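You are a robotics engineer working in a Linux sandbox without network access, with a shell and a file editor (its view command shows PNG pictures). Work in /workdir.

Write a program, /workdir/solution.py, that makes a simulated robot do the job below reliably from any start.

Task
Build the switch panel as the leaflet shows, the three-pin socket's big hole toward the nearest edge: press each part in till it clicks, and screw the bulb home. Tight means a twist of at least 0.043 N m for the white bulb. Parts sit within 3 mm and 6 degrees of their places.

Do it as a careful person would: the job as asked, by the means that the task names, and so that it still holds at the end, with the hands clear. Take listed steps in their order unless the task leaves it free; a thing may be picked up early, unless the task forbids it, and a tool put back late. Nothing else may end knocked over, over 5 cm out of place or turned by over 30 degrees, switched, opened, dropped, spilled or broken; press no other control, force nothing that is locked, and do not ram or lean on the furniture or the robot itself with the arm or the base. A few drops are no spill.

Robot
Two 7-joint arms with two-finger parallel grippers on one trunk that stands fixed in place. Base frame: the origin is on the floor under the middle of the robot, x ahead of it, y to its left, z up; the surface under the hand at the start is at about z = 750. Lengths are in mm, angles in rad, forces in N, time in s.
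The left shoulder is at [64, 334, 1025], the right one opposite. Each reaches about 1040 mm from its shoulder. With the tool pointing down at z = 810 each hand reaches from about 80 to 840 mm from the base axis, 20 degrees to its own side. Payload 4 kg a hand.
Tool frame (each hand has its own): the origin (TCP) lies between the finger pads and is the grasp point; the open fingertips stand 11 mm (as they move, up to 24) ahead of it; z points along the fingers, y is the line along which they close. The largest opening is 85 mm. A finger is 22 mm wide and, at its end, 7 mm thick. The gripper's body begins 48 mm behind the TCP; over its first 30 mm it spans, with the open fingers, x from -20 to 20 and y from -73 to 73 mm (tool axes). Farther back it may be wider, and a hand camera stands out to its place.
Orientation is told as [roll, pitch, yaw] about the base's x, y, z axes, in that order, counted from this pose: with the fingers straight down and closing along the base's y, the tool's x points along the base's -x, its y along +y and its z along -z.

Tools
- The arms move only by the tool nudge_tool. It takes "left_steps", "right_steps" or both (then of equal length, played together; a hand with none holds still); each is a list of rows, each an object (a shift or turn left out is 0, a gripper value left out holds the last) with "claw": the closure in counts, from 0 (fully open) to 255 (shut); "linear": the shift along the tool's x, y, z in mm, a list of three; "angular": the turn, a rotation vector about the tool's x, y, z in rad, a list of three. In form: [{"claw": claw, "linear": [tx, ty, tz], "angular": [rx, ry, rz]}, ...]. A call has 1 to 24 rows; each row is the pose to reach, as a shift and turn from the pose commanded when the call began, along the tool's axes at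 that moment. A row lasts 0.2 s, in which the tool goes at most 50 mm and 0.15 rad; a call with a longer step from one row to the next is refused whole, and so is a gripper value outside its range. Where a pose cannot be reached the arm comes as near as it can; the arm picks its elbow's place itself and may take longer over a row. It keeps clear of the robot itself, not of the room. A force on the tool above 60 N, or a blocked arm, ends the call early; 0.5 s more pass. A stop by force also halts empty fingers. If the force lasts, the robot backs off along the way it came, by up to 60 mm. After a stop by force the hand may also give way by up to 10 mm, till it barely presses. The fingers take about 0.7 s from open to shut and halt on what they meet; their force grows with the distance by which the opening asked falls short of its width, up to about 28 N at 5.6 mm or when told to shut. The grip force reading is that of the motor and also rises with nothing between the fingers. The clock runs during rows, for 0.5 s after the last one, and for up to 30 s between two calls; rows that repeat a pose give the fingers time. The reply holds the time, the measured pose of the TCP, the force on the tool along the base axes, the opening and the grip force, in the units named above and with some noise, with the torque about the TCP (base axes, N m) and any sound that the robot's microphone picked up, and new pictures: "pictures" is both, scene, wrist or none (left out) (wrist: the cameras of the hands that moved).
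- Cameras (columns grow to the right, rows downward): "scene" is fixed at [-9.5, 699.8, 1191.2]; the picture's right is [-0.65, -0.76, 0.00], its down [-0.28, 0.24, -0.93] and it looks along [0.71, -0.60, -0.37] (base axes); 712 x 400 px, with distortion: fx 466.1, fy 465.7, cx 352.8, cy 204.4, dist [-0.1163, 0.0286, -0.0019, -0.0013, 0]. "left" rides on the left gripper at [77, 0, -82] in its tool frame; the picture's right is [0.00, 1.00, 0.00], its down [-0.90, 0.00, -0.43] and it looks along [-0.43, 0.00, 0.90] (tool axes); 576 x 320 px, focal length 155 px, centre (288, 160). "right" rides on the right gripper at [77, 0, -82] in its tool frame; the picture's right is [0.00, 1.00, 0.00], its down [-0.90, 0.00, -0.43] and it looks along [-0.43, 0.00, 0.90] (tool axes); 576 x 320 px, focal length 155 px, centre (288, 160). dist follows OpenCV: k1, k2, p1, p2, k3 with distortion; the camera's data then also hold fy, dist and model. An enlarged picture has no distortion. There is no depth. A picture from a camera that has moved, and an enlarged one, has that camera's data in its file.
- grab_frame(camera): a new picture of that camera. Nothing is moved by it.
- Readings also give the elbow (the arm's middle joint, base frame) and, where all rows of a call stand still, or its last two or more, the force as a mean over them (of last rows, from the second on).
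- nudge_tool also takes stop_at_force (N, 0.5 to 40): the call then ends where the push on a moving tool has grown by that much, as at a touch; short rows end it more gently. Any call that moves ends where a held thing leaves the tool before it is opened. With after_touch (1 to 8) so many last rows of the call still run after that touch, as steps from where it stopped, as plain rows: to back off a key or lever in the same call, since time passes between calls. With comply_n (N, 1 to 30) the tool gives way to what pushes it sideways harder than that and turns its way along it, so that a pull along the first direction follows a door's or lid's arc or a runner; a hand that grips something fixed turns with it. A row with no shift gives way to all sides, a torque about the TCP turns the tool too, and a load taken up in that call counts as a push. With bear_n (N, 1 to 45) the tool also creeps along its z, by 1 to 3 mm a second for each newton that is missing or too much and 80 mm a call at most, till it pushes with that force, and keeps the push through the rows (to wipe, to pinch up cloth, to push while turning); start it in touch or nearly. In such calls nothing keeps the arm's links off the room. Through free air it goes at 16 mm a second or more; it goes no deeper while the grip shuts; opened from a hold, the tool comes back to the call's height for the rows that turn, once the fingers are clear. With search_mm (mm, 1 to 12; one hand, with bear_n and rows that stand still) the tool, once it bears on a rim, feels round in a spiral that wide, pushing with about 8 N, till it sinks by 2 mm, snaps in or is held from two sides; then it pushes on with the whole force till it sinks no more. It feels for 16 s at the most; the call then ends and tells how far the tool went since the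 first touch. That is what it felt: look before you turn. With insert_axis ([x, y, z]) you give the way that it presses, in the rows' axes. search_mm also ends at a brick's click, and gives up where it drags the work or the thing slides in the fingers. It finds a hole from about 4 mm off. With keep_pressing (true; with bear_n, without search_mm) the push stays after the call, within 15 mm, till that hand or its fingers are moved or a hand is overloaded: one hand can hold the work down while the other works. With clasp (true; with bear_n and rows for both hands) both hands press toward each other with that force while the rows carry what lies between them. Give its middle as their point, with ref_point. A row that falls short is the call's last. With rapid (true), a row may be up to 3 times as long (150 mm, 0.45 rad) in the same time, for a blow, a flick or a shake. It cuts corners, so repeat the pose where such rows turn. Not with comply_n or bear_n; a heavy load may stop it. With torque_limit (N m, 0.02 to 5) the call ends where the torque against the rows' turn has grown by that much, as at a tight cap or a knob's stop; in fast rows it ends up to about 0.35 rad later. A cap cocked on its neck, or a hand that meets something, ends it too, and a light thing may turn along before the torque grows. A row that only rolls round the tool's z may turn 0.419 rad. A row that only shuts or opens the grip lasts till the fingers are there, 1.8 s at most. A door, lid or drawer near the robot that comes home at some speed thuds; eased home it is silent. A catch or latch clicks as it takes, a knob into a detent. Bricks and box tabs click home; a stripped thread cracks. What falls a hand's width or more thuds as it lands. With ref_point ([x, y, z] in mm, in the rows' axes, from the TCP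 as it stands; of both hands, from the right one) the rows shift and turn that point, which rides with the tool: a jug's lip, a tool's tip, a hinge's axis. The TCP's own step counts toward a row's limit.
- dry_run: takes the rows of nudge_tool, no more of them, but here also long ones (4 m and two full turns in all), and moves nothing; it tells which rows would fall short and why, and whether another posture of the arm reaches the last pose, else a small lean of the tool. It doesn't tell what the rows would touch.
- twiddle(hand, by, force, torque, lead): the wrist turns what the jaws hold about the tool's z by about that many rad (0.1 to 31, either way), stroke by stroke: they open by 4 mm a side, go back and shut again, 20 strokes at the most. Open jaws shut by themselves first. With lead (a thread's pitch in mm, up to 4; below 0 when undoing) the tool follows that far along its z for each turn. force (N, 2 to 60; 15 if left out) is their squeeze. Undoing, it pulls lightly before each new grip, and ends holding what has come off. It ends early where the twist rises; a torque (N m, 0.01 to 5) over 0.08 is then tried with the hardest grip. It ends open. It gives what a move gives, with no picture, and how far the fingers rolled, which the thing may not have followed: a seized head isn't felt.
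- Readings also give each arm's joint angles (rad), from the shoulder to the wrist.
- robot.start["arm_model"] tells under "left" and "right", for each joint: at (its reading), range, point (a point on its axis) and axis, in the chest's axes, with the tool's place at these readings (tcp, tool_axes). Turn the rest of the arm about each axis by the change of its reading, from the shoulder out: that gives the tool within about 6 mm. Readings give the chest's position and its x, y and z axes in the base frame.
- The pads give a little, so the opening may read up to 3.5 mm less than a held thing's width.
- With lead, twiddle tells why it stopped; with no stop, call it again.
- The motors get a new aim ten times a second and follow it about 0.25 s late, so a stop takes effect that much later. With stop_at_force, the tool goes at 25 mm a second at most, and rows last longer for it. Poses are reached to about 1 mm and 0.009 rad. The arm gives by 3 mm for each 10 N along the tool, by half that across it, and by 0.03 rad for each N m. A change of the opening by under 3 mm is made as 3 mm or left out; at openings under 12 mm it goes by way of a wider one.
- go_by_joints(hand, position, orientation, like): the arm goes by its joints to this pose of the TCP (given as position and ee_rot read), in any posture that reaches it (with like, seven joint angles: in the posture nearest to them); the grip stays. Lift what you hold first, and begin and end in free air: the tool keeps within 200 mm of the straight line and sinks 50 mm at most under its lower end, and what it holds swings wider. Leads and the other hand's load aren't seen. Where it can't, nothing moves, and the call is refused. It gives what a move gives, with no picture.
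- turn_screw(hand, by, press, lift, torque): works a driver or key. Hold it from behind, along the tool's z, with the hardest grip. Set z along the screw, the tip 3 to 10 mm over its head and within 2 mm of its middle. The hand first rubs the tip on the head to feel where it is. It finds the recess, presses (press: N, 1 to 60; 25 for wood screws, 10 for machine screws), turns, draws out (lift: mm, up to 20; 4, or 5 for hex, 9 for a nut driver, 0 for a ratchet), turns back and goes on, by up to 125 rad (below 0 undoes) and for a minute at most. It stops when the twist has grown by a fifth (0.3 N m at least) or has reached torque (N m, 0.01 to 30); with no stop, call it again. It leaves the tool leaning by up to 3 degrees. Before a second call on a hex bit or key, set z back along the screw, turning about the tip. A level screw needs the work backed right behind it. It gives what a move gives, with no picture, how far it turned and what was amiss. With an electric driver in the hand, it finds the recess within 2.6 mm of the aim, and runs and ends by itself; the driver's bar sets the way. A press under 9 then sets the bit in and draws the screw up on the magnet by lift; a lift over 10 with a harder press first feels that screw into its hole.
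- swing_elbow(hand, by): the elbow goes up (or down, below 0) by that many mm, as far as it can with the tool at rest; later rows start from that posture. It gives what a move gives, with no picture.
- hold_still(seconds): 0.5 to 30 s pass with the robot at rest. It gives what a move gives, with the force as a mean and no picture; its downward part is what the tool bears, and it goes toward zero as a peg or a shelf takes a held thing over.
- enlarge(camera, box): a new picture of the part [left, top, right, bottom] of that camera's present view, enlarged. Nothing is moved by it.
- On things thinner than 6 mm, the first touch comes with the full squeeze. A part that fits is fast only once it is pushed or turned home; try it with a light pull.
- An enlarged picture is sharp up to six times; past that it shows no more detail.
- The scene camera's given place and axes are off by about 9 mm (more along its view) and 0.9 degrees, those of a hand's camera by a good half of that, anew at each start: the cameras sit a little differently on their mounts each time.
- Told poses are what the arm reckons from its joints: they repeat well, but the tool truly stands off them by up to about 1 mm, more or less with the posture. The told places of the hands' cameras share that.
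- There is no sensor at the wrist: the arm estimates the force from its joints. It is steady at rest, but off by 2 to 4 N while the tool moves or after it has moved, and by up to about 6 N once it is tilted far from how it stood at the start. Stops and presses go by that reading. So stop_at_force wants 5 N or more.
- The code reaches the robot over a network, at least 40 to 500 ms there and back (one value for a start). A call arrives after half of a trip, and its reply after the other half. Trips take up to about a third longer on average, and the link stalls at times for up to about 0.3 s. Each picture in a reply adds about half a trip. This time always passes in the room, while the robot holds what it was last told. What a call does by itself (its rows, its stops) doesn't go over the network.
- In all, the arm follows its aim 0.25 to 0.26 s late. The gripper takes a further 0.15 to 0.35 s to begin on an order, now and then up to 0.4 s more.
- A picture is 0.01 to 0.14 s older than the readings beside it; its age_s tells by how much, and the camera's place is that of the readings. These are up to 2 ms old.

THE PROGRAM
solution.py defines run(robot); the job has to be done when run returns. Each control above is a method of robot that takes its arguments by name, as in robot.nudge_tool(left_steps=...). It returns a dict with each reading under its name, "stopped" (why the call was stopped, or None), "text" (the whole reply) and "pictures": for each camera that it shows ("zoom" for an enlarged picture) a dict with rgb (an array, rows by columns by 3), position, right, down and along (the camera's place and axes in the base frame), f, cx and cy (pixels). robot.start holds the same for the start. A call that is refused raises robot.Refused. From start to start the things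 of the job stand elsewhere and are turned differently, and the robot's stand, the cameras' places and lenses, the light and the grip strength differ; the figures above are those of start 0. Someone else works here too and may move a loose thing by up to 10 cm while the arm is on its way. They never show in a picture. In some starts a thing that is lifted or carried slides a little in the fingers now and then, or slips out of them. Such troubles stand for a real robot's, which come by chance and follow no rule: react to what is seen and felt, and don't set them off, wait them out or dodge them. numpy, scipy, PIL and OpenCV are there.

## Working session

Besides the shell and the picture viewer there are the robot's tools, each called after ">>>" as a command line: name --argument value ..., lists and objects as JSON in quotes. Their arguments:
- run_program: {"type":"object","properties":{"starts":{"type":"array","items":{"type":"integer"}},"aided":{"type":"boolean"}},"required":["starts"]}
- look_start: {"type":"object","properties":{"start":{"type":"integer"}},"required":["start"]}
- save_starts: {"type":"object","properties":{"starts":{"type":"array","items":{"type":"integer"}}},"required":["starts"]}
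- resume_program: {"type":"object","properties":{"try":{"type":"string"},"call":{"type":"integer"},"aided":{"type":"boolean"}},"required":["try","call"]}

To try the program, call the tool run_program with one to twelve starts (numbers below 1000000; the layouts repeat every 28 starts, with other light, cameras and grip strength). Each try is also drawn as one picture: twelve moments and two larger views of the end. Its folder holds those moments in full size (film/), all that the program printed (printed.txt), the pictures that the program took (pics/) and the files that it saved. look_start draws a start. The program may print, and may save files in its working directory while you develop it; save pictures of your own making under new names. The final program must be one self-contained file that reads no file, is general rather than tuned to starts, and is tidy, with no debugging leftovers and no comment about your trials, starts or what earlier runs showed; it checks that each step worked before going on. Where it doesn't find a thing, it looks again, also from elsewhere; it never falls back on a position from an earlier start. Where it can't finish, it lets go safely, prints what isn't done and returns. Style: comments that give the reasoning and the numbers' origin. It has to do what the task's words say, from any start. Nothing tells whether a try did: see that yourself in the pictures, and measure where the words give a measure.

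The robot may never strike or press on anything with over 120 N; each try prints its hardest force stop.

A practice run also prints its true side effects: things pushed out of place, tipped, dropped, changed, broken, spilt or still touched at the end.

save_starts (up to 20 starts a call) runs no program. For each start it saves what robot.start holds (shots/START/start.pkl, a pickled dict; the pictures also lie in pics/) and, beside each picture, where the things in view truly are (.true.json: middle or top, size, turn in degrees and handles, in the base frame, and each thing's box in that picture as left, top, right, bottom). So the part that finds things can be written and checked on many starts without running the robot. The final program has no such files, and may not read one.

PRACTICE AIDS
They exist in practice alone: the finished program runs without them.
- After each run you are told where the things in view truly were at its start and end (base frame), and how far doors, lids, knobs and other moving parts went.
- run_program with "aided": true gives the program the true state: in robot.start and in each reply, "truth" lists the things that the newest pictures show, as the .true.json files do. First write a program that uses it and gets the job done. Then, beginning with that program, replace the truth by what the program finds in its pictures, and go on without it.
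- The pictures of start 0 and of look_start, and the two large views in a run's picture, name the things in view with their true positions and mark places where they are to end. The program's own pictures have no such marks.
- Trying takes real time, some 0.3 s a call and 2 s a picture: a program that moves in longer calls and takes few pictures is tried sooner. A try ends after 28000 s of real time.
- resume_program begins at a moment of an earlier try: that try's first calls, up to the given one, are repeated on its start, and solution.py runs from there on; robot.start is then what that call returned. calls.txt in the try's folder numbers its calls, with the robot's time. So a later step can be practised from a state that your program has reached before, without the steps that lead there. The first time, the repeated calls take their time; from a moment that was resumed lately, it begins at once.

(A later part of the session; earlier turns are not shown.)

```bash
cd /workdir && cat src/10_geom.py src/20_models.py
```

```text
import re
from collections import namedtuple
from contextlib import suppress
from functools import lru_cache
from itertools import chain, product

import cv2
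import numpy as np
from scipy import ndimage
from scipy.spatial import ConvexHull
from scipy.spatial.transform import Rotation

# ----------------------------------------------------------------------------------------------
# Poses: 4 x 4 matrices, in mm
# ----------------------------------------------------------------------------------------------

X, Y, Z = np.eye(3)


def pose(place=(0, 0, 0), axes=None):
    T = np.eye(4)
    T[:3, 3] = place
    if axes is not None:
        T[:3, :3] = axes
    return T


def turn(vector):
    """The pose that turns by a rotation vector."""
    return pose(axes=cv2.Rodrigues(np.array(vector, float))[0])


def twist(six):
    """The pose made of a shift (first three) and a rotation vector (last three)."""
    return pose(six[:3]) @ turn(six[3:])


def untwist(T):
    return np.r_[T[:3, 3], Rotation.from_matrix(T[:3, :3]).as_rotvec()]


def inverse(T):
    out = np.zeros_like(T)
    out[..., :3, :3] = np.swapaxes(T[..., :3, :3], -1, -2)
    out[..., :3, 3] = -np.einsum("...ij,...j->...i", out[..., :3, :3], T[..., :3, 3])
    out[..., 3, 3] = 1
    return out


def apply(T, points):
    return np.asarray(points, float) @ T[:3, :3].T + T[:3, 3]


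def shifted(T, by):
    """T moved by a vector of the base frame."""
    out = T.copy()
    out[..., :3, 3] += by
    return out


def unit(v):
    return v / np.maximum(np.linalg.norm(v, axis=-1, keepdims=True), 1e-9)


def angle_between(a, b):
    return np.arccos(np.clip(np.sum(unit(a) * unit(b), axis=-1), -1, 1))


def gap(A, B):
    """Distance (mm) and angle (rad) between two poses."""
    six = untwist(inverse(A) @ B)
    return np.linalg.norm(six[:3]), np.linalg.norm(six[3:])


# ----------------------------------------------------------------------------------------------
# Shapes: every thing is a few convex solids, each of one colour
# ----------------------------------------------------------------------------------------------

class Solid:
    """The convex hull of some points. A mark is a film on a face: a hole or a screw head. Of a
    sunk mark (a cut-out) only the near rim is sharp, as one sees the lit wall under the far one.
    A mark at the bottom of a countersink shows through so many mm of what is round it."""

    def __init__(self, points, colour, mark=False, sunk=False, through=0.0):
        hull = ConvexHull(points)
        self.colour, self.mark, self.sunk, self.through = colour, mark, sunk, through
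        self.points = hull.points[hull.vertices]
        self.low, self.high = self.points.min(0), self.points.max(0)
        self.centre = (self.low + self.high) / 2
        self.radius = np.linalg.norm(self.points - self.centre, axis=1).max()
        self.planes, face = np.unique(hull.equations.round(5) + 0.0, axis=0, return_inverse=True)
        edges = np.array([(*np.delete(hull.simplices[i], k), face[i], face[j])
                          for i, others in enumerate(hull.neighbors)
                          for k, j in enumerate(others) if i < j and face[i] != face[j]])
        self.ends, self.sides = hull.points[edges[:, :2]], edges[:, 2:]

    def depth(self, origin, rays):
        """How far each unit ray goes from origin till it meets the solid (inf if it misses)."""
        out = np.full(len(rays), np.inf)
        to_centre = self.centre - origin
        near = np.flatnonzero(to_centre @ to_centre - (rays @ to_centre) ** 2 <= self.radius ** 2)
        if len(near):
            slope = rays[near] @ self.planes[:, :3].T
            slope[slope == 0] = 1e-12
            t = -(self.planes[:, :3] @ origin + self.planes[:, 3]) / slope
            enter = np.where(slope < 0, t, -np.inf).max(1)
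            hit = (enter < np.where(slope > 0, t, np.inf).min(1)) & (enter > 0)
            out[near[hit]] = enter[hit] - self.through
        return out

    def outline(self, eye):
        """The edges that bound the solid as seen from eye."""
        facing = self.planes[:, :3] @ eye + self.planes[:, 3] > 0
        ends = self.ends[facing[self.sides[:, 0]] != facing[self.sides[:, 1]]]
        if self.sunk:
            middle = ends.mean(1)
            ends = ends[np.sum((middle - self.centre)[:, :2] * (eye - middle)[:, :2], axis=1) > 0]
        return ends


def oblong(width, length, radius=0.0, at=(0, 0)):
    """The outline of a rectangle with round corners; a circle if the radius is half of both."""
    steps = 1 if radius <= 0 else 4 if radius < 4 else 7 if radius < 12 else 11
    a = np.linspace(0, np.pi / 2, steps)
    corner = np.c_[width / 2 - radius * (1 - np.cos(a)), length / 2 - radius * (1 - np.sin(a))]
    return np.concatenate([corner * s for s in ((1, 1), (-1, 1), (-1, -1), (1, -1))]) + at


def ring(outline, z):
    return np.c_[outline, np.full(len(outline), z)]


def slab(colour, width, length, z0, z1, radius=0.0, bevel=(0, 0), at=(0, 0), **kind):
    """An upright prism with round corners whose lower and upper rims are bevelled."""
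    levels = ((z0, bevel[0]), (z0 + bevel[0], 0), (z1 - bevel[1], 0), (z1, bevel[1]))
    return Solid(np.concatenate([ring(oblong(width - 2 * b, length - 2 * b, max(radius - b, 0), at), z)
                                 for z, b in levels]), colour, **kind)


def rod(colour, diameter, z0, z1, bevel=(0, 0), at=(0, 0), **kind):
    return slab(colour, diameter, diameter, z0, z1, diameter / 2, bevel, at, **kind)


def lathe(colour, profile, at=(0, 0)):
    """A solid of revolution from (z, diameter) pairs."""
    return Solid(np.concatenate([ring(oblong(d, d, d / 2, at), z) for z, d in profile]), colour)


def spot(colour, diameter, z, at=(0, 0), through=0.0):
    return rod(colour, diameter, z, z + 0.05, at=at, mark=True, through=through)


def cut_out(width, length, z, at):
    return slab("dark", width, length, z, z + 0.05, at=at, mark=True, sunk=True)


def cast(scene, eye, rays):
    """For rays from eye into a scene of (solids, pose) pairs: the depth of the first hit, the number
    of the pair that is hit there (-1 if none) and the number of its colour."""
    depth = np.full(len(rays), np.inf)
    body, colour = np.full(len(rays), -1), np.full(len(rays), -1)
    for number, (solids, T) in enumerate(scene):
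        origin, local = apply(inverse(T), eye), rays @ T[:3, :3]
        for solid in solids:
            d = solid.depth(origin, local)
            nearer = d < depth
            if nearer.any():
                depth[nearer], body[nearer], colour[nearer] = d[nearer], number, COLOURS.index(solid.colour)
    return depth, body, colour


# ----------------------------------------------------------------------------------------------
# The kit and the gripper. All sizes were measured in the hand cameras' pictures.
# ----------------------------------------------------------------------------------------------

PAD = 11.0          # half a finger's width
TABLE = 750.0       # the level of the top, as the task tells it
PANEL_HEIGHT = 42.0


def tip(opening):
    """How far the fingertips stand ahead of the TCP: they swing on links 57.5 mm long."""
    return np.sqrt(57.5 ** 2 - (opening / 2 - 5.7) ** 2) - 33


def claw(opening):
    """The closure in counts that gives this opening."""
    return int(np.interp(opening, [0, 85], [255, 0]))


def gripper_boxes(opening):
    """Boxes (low corner, high corner) round the hand's front and round its back, in the tool's frame."""
    half, t = opening / 2, tip(opening)
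    finger = [((-PAD, half, t - 38), (PAD, half + 7.5, t)), ((-PAD, half, t - 45), (PAD, half + 14, t - 8))]
    links = [((-15, half, t - 62), (15, half + 34, t - 44)), ((-20, 15, -100), (20, 75, -52))]
    finger, links = ([box for low, high in boxes for box in (
        (low, high), ((low[0], -high[1], low[2]), (high[0], -low[1], high[2])))] for boxes in (finger, links))
    palm, wrist = ((-20, -40, -100), (20, 40, -48)), ((-38, -38, -340), (38, 38, -97))
    fittings = [((62, -15, -122), (92, 15, -85)), ((-58, -15, -128), (-36, 15, -83)), ((35, -46, -176), (79, 46, -137))]
    return np.array(finger + links + [palm], float), np.array([wrist] + fittings, float)


def box_points(low, high, spacing):
    """Points on a box's faces."""
    grid = np.stack(np.meshgrid(*(np.linspace(a, b, 1 + int(np.ceil((b - a) / spacing))) for a, b in zip(low, high))), -1)
    return grid[np.any((grid == low) | (grid == high), axis=-1)]


@lru_cache(None)
def gripper_points(opening):
    """Points on the front of the hand, close together, and on its back, farther apart."""
    return [np.concatenate([box_points(*box, spacing) for box in boxes]).astype(np.float32)
            for boxes, spacing in zip(gripper_boxes(opening), (13, 27))]


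@lru_cache(None)
def gripper_solids(opening):
    """The parts of the hand that its own camera sees: fingers, links and palm."""
    return [Solid(box_points(low - 0.5, high + 0.5, 200), "dark") for low, high in gripper_boxes(opening)[0]]


def grips(centre, closing, width, depths, leans, floor=-np.inf, cost=0.0):
    """Ways to hold a part at centre with the fingers closing along one direction: the tool leans about
    that line (degrees from the part's -z, or from its -x), with the camera on either side, and the tips
    reach some depths past the centre. No finger may go under the part's level floor."""
    closing = np.array(closing, float)
    for lean, depth, side in product(np.radians(leans), depths, (1, -1)):
        along = apply(turn(closing * lean), -X if closing[2] else -Z)
        axes = np.array([np.cross(side * closing, along), side * closing, along]).T
        if centre[2] + depth * along[2] - PAD * abs(axes[2, 0]) >= floor:
            yield Grip(pose(centre + along * (depth - tip(width)), axes), np.array(centre, float), width,
                       cost + 0.08 * (max(depths) - depth))


def round_grips(z, width, depths, leans, floor=-np.inf, cost=0.0, turns=range(0, 180, 15)):
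    for a in np.radians(turns):
        yield from grips((0, 0, z), (-np.sin(a), np.cos(a), 0), width, depths, leans, floor, cost)


def resting(solids, up):
    """The pose of a part on a top at level 0, with this direction of it upward."""
    axis = np.cross(up, Z) if up[0] or up[1] else Y
    T = turn(unit(axis) * angle_between(np.array(up, float), Z))
    points = apply(T, np.concatenate([solid.points for solid in solids]))
    return shifted(T, -np.r_[(points.min(0) + points.max(0))[:2] / 2, points[:, 2].min()])


def lies_as(rests, T):
    return any(angle_between(T[2, :3], rest[2, :3]) < 0.08 for rest in rests)


Grip = namedtuple("Grip", "pose centre width cost askew", defaults=[False])


class Kind:
    """A kind of part. Its origin is the middle of the face that it is seated on, with z out of the panel
    and y along its length. It looks the same after 1 / turns of a turn, and goes depth mm into its place.
    It can be set down with one of the directions steady upward, and may also have fallen on one of other.
    presses are (level, direction, opening) for the fingertips that push it home, the best first: side by
    side across the way in which it tips most easily."""

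    def __init__(self, name, solids, turns, depth, steady, other, holds, presses):
        self.name, self.solids, self.turns, self.depth = name, solids, turns, depth
        self.colour = solids[0].colour
        self.points = np.concatenate([solid.points for solid in solids])
        self.middle = (self.points.min(0) + self.points.max(0)) / 2
        self.steady = [resting(solids, up) for up in steady]
        self.rests = self.steady + [resting(solids, up) for up in other]
        self.grips = list(chain(*holds))
        # A leaning finger presses with its corner, so that is what goes over the part's middle.
        self.presses = [g._replace(pose=shifted(g.pose, np.sign(round(g.pose[2, 0], 3)) * PAD * g.pose[:3, 0]))
                        for rank, (level, direction, opening) in enumerate(presses)
                        for g in grips((0, 0, level), direction, opening, [0], range(-50, 51, 10), cost=0.6 * rank)]


ANY, FROM_ABOVE, ACROSS = range(0, 360, 10), range(-40, 41, 10), (*range(-40, 41, 10), *range(140, 221, 10))


def module(name, colour, width, body, fittings, turns=2, top=8.0):
    """A plate 57 mm long with two screws, on a dark body that snaps into the panel. On its side it rests
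    on the plate's edge and the body's."""
    solids = [slab(colour, width, 57, 0, 8, 2.7, (0.8, 0.8)), slab("dark", *body, -16, 0, 1, (2, 0)),
              *(spot("dark", 4.5, 8.2, (0, y)) for y in (-23.5, 23.5)), *fittings]
    side, end = (1, 0, (width - body[0]) / 28), (0, 1, (57 - body[1]) / 28)
    holds = [grips((0, 0, 4), Y, 57, (1, 3.2, 6), ANY), grips((0, 0, 4), X, width, (1, 3.2, 6), ANY, cost=0.1),
             grips((0, 0, -9), Y, body[1], [0], range(130, 231, 10), cost=0.8)]   # by its body, if it lies on its face
    presses = [(8, Y, 36), (top, X, 0) if width < 45 else (8, X, 24)]
    if width < 45:
        holds.append(grips((0, 0, top / 2 - 8), Z, top + 16, [3], ACROSS, cost=0.6))
    ends = [end] if turns == 2 else [end, (0, -1, end[2]), (-1, 0, side[2])]
    return Kind(name, solids, turns, 16, [Z, side], [-Z, *ends], holds, presses)


def pin(diameter, at):
    return lathe("brass", [(-13, 0.3 * diameter), (-13 + 0.15 * diameter, 0.72 * diameter),
                           (-13 + diameter / 2, diameter), (0, diameter)], at)


def black_body():
    low, high = np.array([(7, 20), (17, -2), (17, -13), (15, -18)]), np.array([(8, 20), (18, -2), (18, -13), (13, -18)])
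    bevel = np.array([(0.7, 1), (1, 0.2), (1, -0.4), (0.4, -1)])
    halves = {0: low - 1.2 * bevel, 1.2: low, 18.5: high, 21: high - 2.5 * bevel}
    return Solid(np.concatenate([ring(np.r_[half, half * (-1, 1)], z) for z, half in halves.items()]), "dark")


SMALL_PINS, BIG_PIN = ((-9.5, -8), (9.5, -8)), (0, 11)
SWITCH = module("white switch", "white", 24, (18.5, 35.4), [slab("white", 14, 25, 8, 13.8)], top=13.5)
LAMP = module("red indicator", "red", 24, (18.5, 35.4), [slab("red", 16, 27, 8, 13, 2, (0, 1))], top=13)
TWO_PIN = module("two-pin socket", "beige", 24, (18.5, 35.4), [spot("dark", 5.7, 8, (0, y)) for y in (-9.5, 9.5)])
THREE_PIN = module("three-pin socket", "beige", 40, (33.8, 39.8),
                   [spot("dark", 7.6, 8, BIG_PIN), *(spot("dark", 5.6, 8, at) for at in SMALL_PINS)], turns=1)
REGULATOR = module("fan regulator", "grey", 48, (39.7, 39.7), [rod("steel", 5.6, 8, 19, (0, 1))])
FUSE = Kind("fuse", [slab("white", 24, 60, 0, 9, 3, (1.6, 1.6)), slab("white", 16.5, 38, 9, 23, 4.4, (1.7, 1.7)),
                     *(slab("brass", 15, 4.3, -11, 0, 0, (1.4, 0), (0, y)) for y in (-20, 20))],
            2, 11, [Z, X], [-Z, (1, 0, -0.27)],
            [grips((0, 0, 4.5), Y, 60, (3.5, 6), ANY), grips((0, 0, 17), X, 16.5, (2, 5), FROM_ABOVE, 10, 0.2),
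             grips((0, 0, 11.5), Z, 23, [3], ACROSS, cost=0.8)], [(23, X, 0), (23, Y, 0)])
HOLDER = Kind("batten holder", [rod("brown", 53.5, 0, 8.8, (0.4, 0.4)), slab("dark", 29, 29, -12, 0, 1, (1.5, 0)),
                                rod("brown", 37.8, 8.8, 32, (0, 1)), spot("dark", 26.7, 30.2, through=4.5)],
              4, 12, [Z], [-Z, (1, 0, -0.35), (1, 0, 1)],
              [round_grips(21, 37.8, (3, 8), FROM_ABOVE, 10), round_grips(4.4, 53.5, [5], range(50, 311, 20), cost=0.5)],
              [(32, X, 25), (32, Y, 25)])
KNOB = Kind("blue knob", [rod("blue", 28, 0, 17, (0.3, 2.3)), spot("dark", 6.5, -0.05)], 24, 9, [Z, X], [-Z],
            [round_grips(8, 28, [3], FROM_ABOVE), round_grips(8, 28, (0, 3), range(50, 311, 10), turns=[0, 90])],
            [(17, X, 0), (17, Y, 0)])
GREEN_PLUG = Kind("green plug", [slab("green", 18, 36, 0, 22, 9, (2.6, 2.6)), pin(4.9, (0, -9.5)), pin(4.9, (0, 9.5))],
                  2, 13, [X], [Z, -Z],
                  [grips((0, 0, 11), Y, 36, (2, 5), ANY), grips((0, 0, 11), X, 18, [5], ANY),
                   round_grips(11, 35, [2], ACROSS + tuple(range(50, 140, 10)) + tuple(range(230, 320, 10)),
                               cost=0.6, turns=[-18, 18])], [(22, X, 0), (22, Y, 0)])
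BLACK_PLUG = Kind("black plug", [black_body(), spot("white", 5, 21.2), pin(7, BIG_PIN), *(pin(4.9, at) for at in SMALL_PINS)],
                  1, 13, [Z, Y], [-Z, X, -X, (0.91, -0.41, 0), (-0.91, -0.41, 0)],
                  [grips((0, 1, 11), Y, 38, (1.5, 5), ANY), grips((0, -5, 11), X, 36, (1.5, 5), ANY, cost=0.1)],
                  [(21, X, 0), (21, Y, 0)])
BALL, BULB_MIDDLE = 45.0, 51.0   # the bulb's width, and from the tip of its cap to the middle of its ball
PITCH, THREAD = 3.6, 7.2         # from where it rests on the holder's thread, it goes down by two turns
BULB = Kind("bulb", [lathe("white", [(20.7, 25.7)] + [(BULB_MIDDLE + 22.5 * np.sin(a), 45 * np.cos(a))
                                                      for a in np.radians(np.arange(-30, 90, 10))]),
                     lathe("steel", [(0, 14), (3, 25.6), (20.7, 25.6)])],
            24, 11.3, [(1, 0, 0.21)], [], [round_grips(BULB_MIDDLE, 45, [9], ANY), grips((0, 0, 12), Y, 25.6, [5], range(50, 140, 10), cost=1.0),
             *(grips((0, 0, BULB_MIDDLE), (0, np.cos(a), np.sin(a)), 45, [9], ANY, cost=0.6) for a in (-.7, -.35, .35, .7))], [])

# The leaflet's steps in their order: each part with its place in the panel's frame, whose origin is the
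# middle of the top. The big hole of the three-pin socket is its +y, toward the near long edge.
UPPER_ROW, LOWER_ROW = 42, -46
STEPS = [[(FUSE, (x, UPPER_ROW, 13)) for x in (-146, -104, -62)],
         [(THREE_PIN, (-10, UPPER_ROW, 0))],
         [(HOLDER, (126, UPPER_ROW, 0)), (REGULATOR, (52, UPPER_ROW, 0))],
         [(SWITCH, (x, LOWER_ROW, 0)) for x in range(-145, 56, 40)],
         [(TWO_PIN, (140, LOWER_ROW, 0)), (LAMP, (95, LOWER_ROW, 0))],
         [(KNOB, (52, UPPER_ROW, 9))],
         [(GREEN_PLUG, (140, LOWER_ROW, 8)), (BLACK_PLUG, (-10, UPPER_ROW, 8))],
         [(BULB, (126, UPPER_ROW, 20.7))]]
KIT = [kind for step in STEPS for kind, _ in step]
CUT_OUTS = {SWITCH: (19.4, 36.2), LAMP: (19.4, 36.2), TWO_PIN: (19.4, 36.2), THREE_PIN: (34.6, 40.6),
            REGULATOR: (40.5, 40.5), HOLDER: (30, 30)}
PANEL = [slab("olive", 340, 180, -7, 0, 1), slab("brown", 340, 180, -PANEL_HEIGHT, -7, 1),
         *(cut_out(*CUT_OUTS[kind], 0, at[:2]) for kind, at in chain(*STEPS) if kind in CUT_OUTS),
         *(slab("white", 27.8, 65.8, 0, 13, 3, (0, 1), at[:2]) for _, at in STEPS[0]),
         *(slab("dark", 16.1, 5.2, 13, 13.05, at=(at[0], at[1] + y), mark=True) for _, at in STEPS[0] for y in (-20, 20))]
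```

```bash
cd /workdir && cat src/30_vision.py src/35_find.py
```

```text
# ----------------------------------------------------------------------------------------------
# Pictures: colours, and fitting a shape's outline to them
# ----------------------------------------------------------------------------------------------

def tones(rgb):
    """Log red/green, log blue/green and log green: shade and exposure change only the last.
    The 8 keeps the grain of black pixels from looking like colour."""
    v = np.log(np.asarray(rgb, np.float32) + 8)
    return np.stack([v[..., 0] - v[..., 1], v[..., 2] - v[..., 1], v[..., 1]], -1)


def colour_odds(rgb):
    """For balanced colours, the probability of each of COLOURS (last axis)."""
    t = tones(rgb)
    flat = t.reshape(-1, 3)
    out = np.zeros((len(flat), len(COLOURS)), np.float32)
    for name, mean, spread in PALETTE:
        d = (flat - np.float32(mean)) / np.float32(spread)
        # Student's t rather than a Gaussian, for glints and for mixed pixels along edges.
        out[:, COLOURS.index(name)] += (1 + np.einsum("ij,ij->i", d, d) / 7) ** -5 / np.prod(spread)
    out += 1e-9
    return (out / out.sum(1, keepdims=True)).reshape(*t.shape[:-1], -1)


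def exposure(rgb):
    """The factor that gives the wood and the olive in a picture their usual brightness: the cameras set
    their exposure anew for each picture."""
    off = tones(rgb[::5, ::5].reshape(-1, 1, 3)) - tones([WOOD, OLIVE])
    alike = np.hypot(off[..., 0] / 0.07, off[..., 1] / 0.13) < 1
    return np.exp(-np.median(off[..., 2][alike])) if alike.sum() > 200 else 1.0


def camera_pose(picture):
    axes = np.array([picture[k] for k in ("right", "down", "along")], float).T
    return pose(picture["position"], Rotation.from_matrix(axes).as_matrix())


def at_pixels(image, uv):
    at = np.clip(uv, 0, np.array(image.shape[1::-1]) - 1).astype(int)
    return image[at[..., 1], at[..., 0]]


class View:
    """A picture of a hand's camera. told is the camera's pose by the arm's reckoning, mount the correction
    of it, and lens its told pose in the tool's frame. gains take out the camera's colour cast; if they are
    not known yet, the middle of the table gives them. Pixel (0, 0) has its middle at 0.5, 0.5."""

    def __init__(self, picture, gains, lens, mount, opening):
        self.told = camera_pose(picture)
        self.tool = self.told @ inverse(lens)
        self.f, self.centre = picture["f"], np.array([picture["cx"], picture["cy"]])
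        self.size = np.array(picture["rgb"].shape[1::-1])
        self.fingers = [(gripper_solids(round(opening)), self.tool)]
        self._odds, self.known = None, None   # known is what expected gave for the things known
        self.remount(mount)
        if gains is None:
            table = ground_grid((600, 0), 90, 5.0, TABLE)[:, 45:-45]
            wood = at_pixels(picture["rgb"], self.project(table[self.shows(table)])) + 1.0
            gains = WOOD / np.median(wood / wood[:, 1:2], axis=0) / WOOD[1]
        self.gains = gains
        self.rgb = picture["rgb"] * np.float32(gains * exposure(picture["rgb"] * gains))

    def remount(self, mount):
        self.camera = self.told @ mount
        self.eye, self._hidden = self.camera[:3, 3], None

    def project(self, points):
        c = (points - self.eye) @ self.camera[:3, :3]
        return self.centre + self.f * c[..., :2] / np.maximum(c[..., 2:], 1e-3)

    def rays(self, uv):
        return unit(np.concatenate([(uv - self.centre) / self.f, np.ones_like(uv[..., :1])], -1)) @ self.camera[:3, :3].T

    def on_level(self, uv, z):
        rays = self.rays(np.asarray(uv, float))
        return self.eye + rays * (z - self.eye[2]) / np.minimum(rays[..., 2:], -1e-3)

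    def inside(self, uv, margin=1.0):
        return np.all((uv > margin) & (uv < self.size - margin), axis=-1)

    def pixel(self, point):
        """The size in mm of a pixel at this point."""
        return max((point - self.eye) @ self.camera[:3, 2], 1.0) / self.f

    def odds(self):
        if self._odds is None:
            self._odds = colour_odds(cv2.GaussianBlur(self.rgb, (0, 0), 0.7)).astype(np.float16)
        return self._odds

    def expected(self, things):
        """The numbers of the colours that some things would show in this picture, and -1 elsewhere."""
        canvas = np.full(self.size[::-1], -1, np.int16)
        for solids, T in things:
            paint(canvas, [solid for solid in solids if solid.sunk or not solid.mark], T, self.eye,
                  lambda points: self.project(points) - 0.5, lambda solid: COLOURS.index(solid.colour))
        return canvas

    def hidden(self):
        """Where the hand is in the way."""
        if self._hidden is None:
            self._hidden = self.expected(self.fingers) >= 0
        return self._hidden

    def shows(self, points):
        uv = self.project(points)
        return self.inside(uv) & ~at_pixels(self.hidden(), uv)

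    def odds_at(self, points):
        """The colours' odds at some points, and whether the picture shows these."""
        return at_pixels(self.odds(), self.project(points)).astype(np.float32), self.shows(points)

    def colours(self, uv):
        """Colours at a two-dimensional array of pixel positions."""
        at = (uv - 0.5).astype(np.float32)
        return cv2.remap(self.rgb, at[..., 0], at[..., 1], cv2.INTER_LINEAR, borderMode=cv2.BORDER_REPLICATE)


def outline_samples(view, solids, T, others, count=260):
    """Points along the visible outlines of a thing at pose T where two colours meet: the points, the
    outward normals in the picture, the colours inside and outside (-1: unknown), the solids' numbers."""
    eye = apply(inverse(T), view.eye)
    lines = [solid.outline(eye) for solid in solids]
    owner = np.repeat(np.arange(len(solids)), [len(line) for line in lines])
    ends = apply(T, np.concatenate(lines))
    ahead = (ends - view.eye) @ view.camera[:3, 2]
    ends, owner = ends[ahead.min(1) > 15], owner[ahead.min(1) > 15]
    flat = view.project(ends)
    length = np.linalg.norm(flat[:, 1] - flat[:, 0], axis=1)
    # Lines that run far out of the picture would use up all the samples.
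    shown = np.mean([view.inside(flat[:, 0] * s + flat[:, 1] * (1 - s)) for s in (0.1, 0.3, 0.5, 0.7, 0.9)], axis=0)
    length = np.where(shown > 0, np.minimum(length, 3000), 0)
    total = np.cumsum(length)
    if not len(total) or total[-1] < 10:
        return None
    spacing = max(2.0, length @ shown / count)
    along = np.arange(spacing / 2, total[-1], spacing)
    line = np.searchsorted(total, along)
    share = ((total[line] - along) / length[line])[:, None]
    points, owner = ends[line, 0] * share + ends[line, 1] * (1 - share), owner[line]
    uv = view.project(points)
    normal = unit(flat[line, 1] - flat[line, 0])[:, ::-1] * (1, -1)
    middles = view.project(apply(T, [solid.centre for solid in solids]))
    normal *= np.sign(np.sum(normal * (uv - middles[owner]), axis=1))[:, None]
    keep = view.inside(uv, 3)
    points, owner, uv, normal = points[keep], owner[keep], uv[keep], normal[keep]
    # What lies just inside and just outside each point tells whether it is hidden or has no contrast.
    scene = [(solids, T)] + list(others) + view.fingers
    depth, body, colour = (a.reshape(3, -1) for a in cast(
        scene, view.eye, view.rays(np.concatenate([uv - 0.7 * normal, uv + 0.7 * normal, uv + 2.5 * normal]))))
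    own = np.array([COLOURS.index(solid.colour) for solid in solids])[owner]
    distance = np.linalg.norm(points - view.eye, axis=1)
    keep = (body[0] == 0) & (colour[0] == own) & (colour[1] != own) & (colour[2] != own)
    keep &= np.all((body[1:] <= 0) | (depth[1:] > distance - 1), axis=0)
    keep &= depth[0] > distance - 12
    if keep.sum() < 4:
        return None
    return points[keep], normal[keep], own[keep], colour[1][keep], owner[keep]


def find_edges(view, uv, normal, inner, outer, reach):
    """Along each normal, within reach pixels, the step from the inner colour to the outer one:
    its offset and how sure it is (0 to 1)."""
    step = max(1.0, reach / 8)
    n, side = int(np.ceil(reach / step)), 3
    offsets = np.arange(-n - side, n + side + 1) * step
    line = uv[:, None] + normal[:, None] * offsets[:, None]
    across = (normal[:, ::-1] * (1, -1))[:, None]
    rgb = sum(view.colours(line + k * across) for k in (-1, 0, 1)) / 3
    odds = colour_odds(rgb)
    rows = np.arange(len(uv))
    like_inner = np.einsum("ijk,ik->ij", odds, ALIKE[inner])
    middle = np.arange(side, side + 2 * n + 1)
    before = np.maximum(like_inner[:, middle - 2], like_inner[:, middle - 3])
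    after = np.minimum(like_inner[:, middle + 2], like_inner[:, middle + 3])
    slope = np.linalg.norm(rgb[:, 2:] - rgb[:, :-2], axis=2)
    slope = np.pad(slope, ((0, 0), (1, 1)))
    strength = slope[:, middle] / (slope[:, middle] + 25)
    sure = strength * (0.05 + 0.95 * before) * (0.1 + 0.9 * (1 - after))
    peak = (slope[:, middle] >= slope[:, middle - 1]) & (slope[:, middle] >= slope[:, middle + 1])
    best = np.argmax(sure * peak * (1 - 0.4 * (offsets[middle] / (n * step)) ** 2), axis=1)
    a, b, c = (slope[rows, middle[best] + k] for k in (-1, 0, 1))
    fraction = np.clip(0.5 * (c - a) / np.maximum(2 * b - a - c, 1e-6), -0.5, 0.5)
    return offsets[middle[best]] + step * fraction, (sure * peak)[rows, best]


def edge_equations(view, solids, T, others, reach, count=260):
    """The linear equations that the picture sets for a twist of the thing in base axes about its
    origin: rows (px per mm and per rad), offsets (px) and weights."""
    samples = outline_samples(view, solids, T, others, count)
    if samples is None:
        return np.zeros((0, 6)), np.zeros(0), np.zeros(0)
    points, normal, inner, outer, _ = samples
    uv = view.project(points)
    offset, sure = find_edges(view, uv, normal, inner, outer, reach)
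    depth = (points - view.eye) @ view.camera[:3, 2]
    push = np.c_[normal * view.f, -np.sum(normal * (uv - view.centre), axis=1)] / depth[:, None] @ view.camera[:3, :3].T
    return np.c_[push, np.cross(points - T[:3, 3], push)], offset, sure


def robust_solve(rows, offset, sure, stiffness, pull, scale):
    """Least squares with a prior (stiffness, pulling to pull) that gives stray edges ever less weight."""
    step = np.zeros(rows.shape[1])
    for width in (4 * scale, 2 * scale, scale, scale):
        w = sure / (1 + ((offset - rows @ step) / width) ** 2) / max(width, 1.0) ** 2
        step = np.linalg.solve((rows.T * w) @ rows + stiffness, (rows.T * w) @ offset + stiffness @ pull)
    return step


def fit(views, solids, T, others=(), sigma=(20,) * 3 + (0.5,) * 3, axes=np.eye(3), reach=3.0, count=260):
    """Move a thing from pose T till its outlines lie on the pictures' edges. sigma tells how far T may
    be off (mm and rad, along axes), and reach (mm) how far to look at first. Gives the pose and the
    share of the outline that was found."""
    start = T
    frame = np.kron(np.eye(2), axes)
    # Neighbouring samples share their errors, so the prior counts as if there were a tenth as many.
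    stiffness = 10 * frame @ np.diag(np.array(sigma, float) ** -2) @ frame.T
    first = max(reach / np.mean([view.pixel(T[:3, 3]) for view in views]), 3.0)
    plan = list(np.geomspace(first, 3.0, 2 + int(1.5 * np.log2(first / 3))))
    for pixels in plan + [3.0]:
        rows, offset, sure = (np.concatenate(a) for a in zip(*(
            edge_equations(view, solids, T, others, pixels, count) for view in views)))
        if len(rows) < 12:
            return T, 0.0
        back = np.r_[start[:3, 3] - T[:3, 3], Rotation.from_matrix(start[:3, :3] @ T[:3, :3].T).as_rotvec()]
        step = robust_solve(rows, offset, sure, stiffness, back, max(0.6, pixels / 6))
        T = pose(T[:3, 3] + step[:3], turn(step[3:])[:3, :3] @ T[:3, :3])
    return T, float(np.mean((np.abs(offset - rows @ step) < 1.5) & (sure > 0.12)))



# ----------------------------------------------------------------------------------------------
# Finding the panel and the parts
# ----------------------------------------------------------------------------------------------

SURE = 0.55   # a part that is rightly found scores 0.6 to 0.95
# Directions about 25 degrees apart, along a spiral over the sphere.
ALL_ROUND = [(np.sqrt(1 - z * z) * np.cos(2.4 * k), np.sqrt(1 - z * z) * np.sin(2.4 * k), z)
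             for k, z in enumerate(np.linspace(-0.985, 0.985, 66))]


def ground_grid(middle, half, cell, z):
    """Points (rows along y, columns along x) of a level square."""
    steps = np.arange(-half, half + 1) * cell
    x, y = np.meshgrid(middle[0] + steps, middle[1] + steps)
    return np.stack([x, y, np.full_like(x, z)], -1)


def paint(canvas, solids, T, eye, to_pixels, value):
    """Draw a thing's solids, which are stacked along its z, from far to near."""
    height = apply(inverse(T), eye)[2]
    for solid in sorted(solids, key=lambda s: -abs(s.centre[2] - height)):
        corners = np.clip(to_pixels(apply(T, solid.points)) * 8, -80000, 80000).astype(np.int32)
        cv2.fillConvexPoly(canvas, cv2.convexHull(corners), value(solid), shift=3)


def find_panel(views, seated=()):
    """The panel is the largest olive patch that the pictures agree on at the level of its top."""
    level = TABLE + PANEL_HEIGHT
    grid = ground_grid((600, 0), 150, 4.0, level)
    odds, seen = zip(*(view.odds_at(grid) for view in views))
    olive = sum(o[..., COLOURS.index("olive")] * s for o, s in zip(odds, seen)) / np.maximum(sum(seen), 1)
    patches, count = ndimage.label(ndimage.binary_opening(olive > 0.5))
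    for number in 1 + np.argsort(-np.bincount(patches.ravel())[1:])[:3]:
        middle, size, angle = cv2.minAreaRect(grid[patches == number][:, :2].astype(np.float32))
        if abs(max(size) - 340) > 50 or abs(min(size) - 180) > 50:
            continue
        angle = np.radians(angle + 90 * (size[1] > size[0]))
        marks = np.array([(middle[0] + x, middle[1] + y, level) for x, y in product((-100, 0, 100), repeat=2)])
        best = sorted(views, key=lambda view: view.pixel(marks[4]) - 0.5 * view.shows(marks).sum())[:4]
        fits = [fit([view], PANEL, T, [(kind.solids, T @ seat) for kind, seat in seated], (20, 20, 8, .02, .02, .1), reach=16)
                for view in best for T in (pose(marks[4]) @ turn(Z * a) for a in (angle, angle + np.pi))]
        T, quality = max(fits, key=lambda f: f[1])
        if quality > 0.4:
            return pose((*T[:2, 3], level)) @ turn(Z * np.arctan2(T[1, 0], T[0, 0]))
    raise Trouble("the panel isn't to be seen")


def calibrate(views, T, others=()):
    """The hand cameras sit some 5 mm and 0.5 degrees off their told poses. From each camera's views of the
    panel, which lies flat on the table, find these errors (the mounts) together with the panel's pose."""
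    start, mounts = T, [np.eye(4) for _ in views]
    stiffness = 10 * np.diag(np.array([50, 50, 0.01, 1e-4, 1e-4, 1] + ([4] * 3 + [0.01] * 3) * len(views)) ** -2.0)
    for reach in (18, 10, 5, 3, 3):
        equations = []
        for hand, view in ((hand, view) for hand, own in enumerate(views) for view in own):
            pixels = max(3.0, reach / view.pixel(T[:3, 3]))
            rows, offset, sure = edge_equations(view, PANEL, T, others, pixels, 400)
            moment = rows[:, 3:] + np.cross(T[:3, 3] - view.eye, rows[:, :3])
            full = np.c_[rows, np.zeros((len(rows), 6 * len(views)))]
            full[:, 6 * hand + 6:6 * hand + 12] = -np.c_[rows[:, :3] @ view.camera[:3, :3], moment @ view.camera[:3, :3]]
            equations.append((full, offset, sure))
        pull = np.concatenate([start[:3, 3] - T[:3, 3], np.zeros(3), *(-untwist(mount) for mount in mounts)])
        step = robust_solve(*(np.concatenate(a) for a in zip(*equations)), stiffness, pull, max(0.8, reach / 5))
        T = pose(T[:3, 3] + step[:3], turn(step[3:6])[:3, :3] @ T[:3, :3])
        for hand, own in enumerate(views):
            mounts[hand] = mounts[hand] @ twist(step[6 * hand + 6:6 * hand + 12])
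            for view in own:
                view.remount(mounts[hand])
    return T, mounts


def support(panel, point):
    """The level of what is under a point: the panel's top or the table."""
    return TABLE + PANEL_HEIGHT * np.all(np.abs(apply(inverse(panel), point)[:2]) < (170, 90))


def blobs(view, alike, panel, allowed):
    """The places of part-sized patches of some colours that the known things don't account for."""
    def place(uv):
        # A part's middle is about 14 mm over what it lies on.
        return view.on_level(uv, 14 + support(panel, view.on_level(uv, TABLE + PANEL_HEIGHT + 14)))

    explained = cv2.dilate(np.append(alike, False)[view.known].astype(np.uint8), np.ones((9, 9)))
    mask = (view.odds()[..., alike].sum(-1) > 0.5) & (explained == 0) & ~view.hidden()
    mask &= at_pixels(allowed, cells(view.on_level(np.indices(view.size).T + 0.5, TABLE)))
    mask = cv2.morphologyEx(mask.astype(np.uint8), cv2.MORPH_OPEN, np.ones((3, 3)))
    _, patches, stats, middles = cv2.connectedComponentsWithStats(mask)
    for number in range(1, len(stats)):
        middle = place(middles[number] + 0.5)
        area = stats[number, cv2.CC_STAT_AREA] * view.pixel(middle) ** 2
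        if 130 < area < 7000:
            yield middle
        if 2200 < area < 7000:   # it may be two parts in touch
            uv = np.argwhere(patches == number)[:, ::-1] + 0.5
            along = (uv - uv.mean(0)) @ np.linalg.svd(uv - uv.mean(0), full_matrices=False)[2][0]
            yield from (place(uv[side * along > 0].mean(0)) for side in (1, -1))


def match(view, kind, poses, slack, cell):
    """Slide a part from each pose along the table, by up to slack mm, to where its colours are like the
    picture's. The score is the share of it that is alike, less what spills over its outline."""
    half, free, rim = int(46 / cell), int(slack / cell), 2 * round(4.5 / cell) + 1
    size = 2 * half + 1
    middle = apply(poses[0], kind.middle)
    grid = ground_grid(middle, half + free, cell, middle[2])
    odds, seen = view.odds_at(grid)
    colours = list(dict.fromkeys(COLOURS.index(solid.colour) for solid in kind.solids))
    alike = np.where(seen[..., None], odds @ ALIKE[colours].T, np.float32(0.3))
    # Nor does a pixel tell much where a known thing would show that colour anyway.
    known = np.r_[ALIKE[colours].T, np.zeros((1, len(colours)))][at_pixels(view.known, view.project(grid))]
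    alike = np.where(known > 0.5, np.minimum(alike, 0.4), alike)
    windows = np.lib.stride_tricks.sliding_window_view(alike, (size, size), (0, 1)).reshape((2 * free + 1) ** 2, -1)

    def to_pixels(points):
        flat = view.eye + (points - view.eye) * ((middle[2] - view.eye[2]) / (points[:, 2:] - view.eye[2]))
        return (flat - middle)[:, :2] / cell + half

    canvas = np.zeros((len(poses), size, size), np.uint8)
    for sheet, T in zip(canvas, poses):
        paint(sheet, kind.solids, T, view.eye, to_pixels, lambda s: 1 + colours.index(COLOURS.index(s.colour)))
    templates = (canvas[:, None] == 1 + np.arange(len(colours))[:, None, None]).astype(np.float32)
    templates[:, 0] -= (np.array([cv2.dilate(sheet, np.ones((rim, rim))) for sheet in canvas]) > 0) & (canvas == 0)
    scores = templates.reshape(len(poses), -1) @ windows.T / np.count_nonzero(canvas, axis=(1, 2))[:, None]
    down, across = np.divmod(scores.argmax(1), 2 * free + 1)
    return [(score, shifted(T, ((x - free) * cell, (y - free) * cell, 0)))
            for score, T, x, y in zip(scores.max(1), poses, across, down)]


def best_views(views, place):
    """The sharpest and steepest views of a place, each from another standpoint: three if they are good."""
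    around = place + 32 * np.array([X, -X, Y, -Y, 0 * X])
    costs = [view.pixel(place) / max(unit(view.eye - place)[2], 0.1) ** 2 + 0.6 * np.sum(~view.shows(around)) for view in views]
    chosen = []
    for cost, view in sorted(zip(costs, views), key=lambda pair: pair[0]):
        good = cost < min(costs) * (4 if len(chosen) < 2 else 2)
        if good and view.shows(around).sum() > 3 and all(np.linalg.norm(view.eye - other.eye) > 60 for other in chosen):
            chosen.append(view)
    return chosen[:3]


def likeness(views, kind, T):
    return np.mean([match(view, kind, [T], 2, 1.4)[0][0] for view in views])


def rate(views, kind, T, known, sigma):
    """Fit a part to some views from a guess: a (score, kind, pose) triple."""
    if not views:
        return 0.0, kind, T
    T, quality = fit(views, kind.solids, T, known, sigma, reach=5, count=120)
    # The more freedom a fit has, the better it looks, so the plainer way of lying gets the benefit.
    return quality * max(likeness(views, kind, T), 0) * (1 if lies_as(kind.steady, T) else 0.9 if lies_as(kind.rests, T) else 0.8), kind, T


def explain(views, kinds, place, known, tilted):
    """The ways in which one of some kinds of part may lie at a place: (score, kind, pose) triples."""
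    views = best_views(views, place)
    if not views:
        return []
    guesses = []
    for kind in kinds:
        for rest in [resting(kind.solids, up) for up in ALL_ROUND] if tilted else kind.rests:
            turns = 24 // kind.turns if abs(rest[2, 2]) > 0.999 else 24
            poses = [pose(place - 14 * Z) @ turn(Z * k * np.pi / 12) @ rest for k in range(turns)]
            found = sorted(match(views[0], kind, poses, 18, 2.2), key=lambda f: -f[0])
            # The runner-up is worth a fit only if it is turned quite another way.
            others = [f for f in found if gap(f[1], found[0][1])[1] > 0.6]
            guesses += [(score, kind, T) for score, T in found[:1] + others[:1]]
    guesses.sort(key=lambda g: -g[0])
    guesses = [(score, kind, T) for score, kind, T in guesses[:14 + 16 * tilted] if score > max(0.3, 0.7 * guesses[0][0])]
    raised = []
    for score, kind, T in guesses:
        # It may lie on something, or in a cut-out. The other views tell how far along the first one's ray it is.
        ray, rise = views[0].eye - apply(T, kind.middle), 0
        if tilted and len(views) > 1:
            rise = max(range(-21, 64, 7), key=lambda h: likeness(views[1:], kind, shifted(T, ray * h / ray[2])) - 0.001 * abs(h))
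        T = shifted(T, ray * rise / ray[2])
        raised.append((score + match(views[-1], kind, [T], 6, 2.2)[0][0], kind, T))
    sigma = (6, 6, 6, .2, .2, .3) if tilted else (6, 6, 1, .02, .02, .3)
    return [rate(views, kind, T, known, sigma) for _, kind, T in sorted(raised, key=lambda g: -g[0])[:6 + 6 * tilted]]


def search(views, kinds, known, allowed, tried, tilted):
    """Explain each patch of these kinds' colour, but for those near the (place, radius) pairs tried. Lying
    anyhow, a part may show more of its other colours than of its main one."""
    colours = {solid.colour for kind in kinds for solid in kind.solids[:None if tilted else 1] if not solid.mark}
    alike = np.isin(COLOURS, [name for family in FAMILIES if colours & set(family) for name in family])
    places = [(view.pixel(place) / unit(view.eye - place)[2] ** 2, place)
              for view in views for place in blobs(view, alike, known[0][1], allowed)]
    guesses = []
    for _, place in sorted(places, key=lambda pair: pair[0]):
        if all(np.linalg.norm(place - other) > radius for other, radius in tried):
            found = explain(views, kinds, place, known, tilted)
            tried = tried + [(place, 20)] + [(apply(T, kind.middle), 30) for score, kind, T in found if score > SURE]
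            guesses += found
    return guesses


def choose(guesses, wanted, panel, allowed, least):
    """The best guesses that are not in the same place, at most one for each entry of wanted; and what is missing."""
    found, missing = [], list(wanted)
    for score, kind, T in sorted(guesses, key=lambda g: -g[0]):
        middle = apply(T, kind.middle)
        free = all(np.linalg.norm(middle - apply(U, other.middle)) > 22 for _, other, U in found)
        possible = middle[2] > support(panel, middle) - 12 and at_pixels(allowed, cells(middle))
        if score > least and kind in missing and free and possible:
            missing.remove(kind)
            found.append((score, kind, T))
    return found, missing


def find_parts(views, wanted, known, allowed, earlier):
    """(score, kind, pose) triples for the kinds wanted, on allowed cells of the ground. The first of the known
    things is the panel. Where parts lay earlier is tried first, then parts lying flat, and last, for what is
    still missing, parts that have fallen anyhow."""
    for view in views:
        view.known = view.expected(known)
    guesses = [rate(best_views(views, apply(part.pose, part.kind.middle)), part.kind, part.pose, known,
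                    (3, 3, 1, .02, .02, .1)) for part in earlier]
    tried = [(apply(T, kind.middle), 30) for score, kind, T in guesses if score > SURE]
    for family in FAMILIES:
        guesses += search(views, [kind for kind in dict.fromkeys(wanted) if kind.colour in family], known, allowed, tried, False)
    found, missing = choose(guesses, wanted, known[0][1], allowed, 0.45)
    if missing:
        known = known + [(kind.solids, T) for _, kind, T in found]
        for view in views:
            view.known = view.expected(known)
        for kind in dict.fromkeys(missing):
            guesses += search(views, [kind], known, allowed, [], True)
    return choose(guesses, wanted, known[0][1], allowed, 0.25)[0]
```

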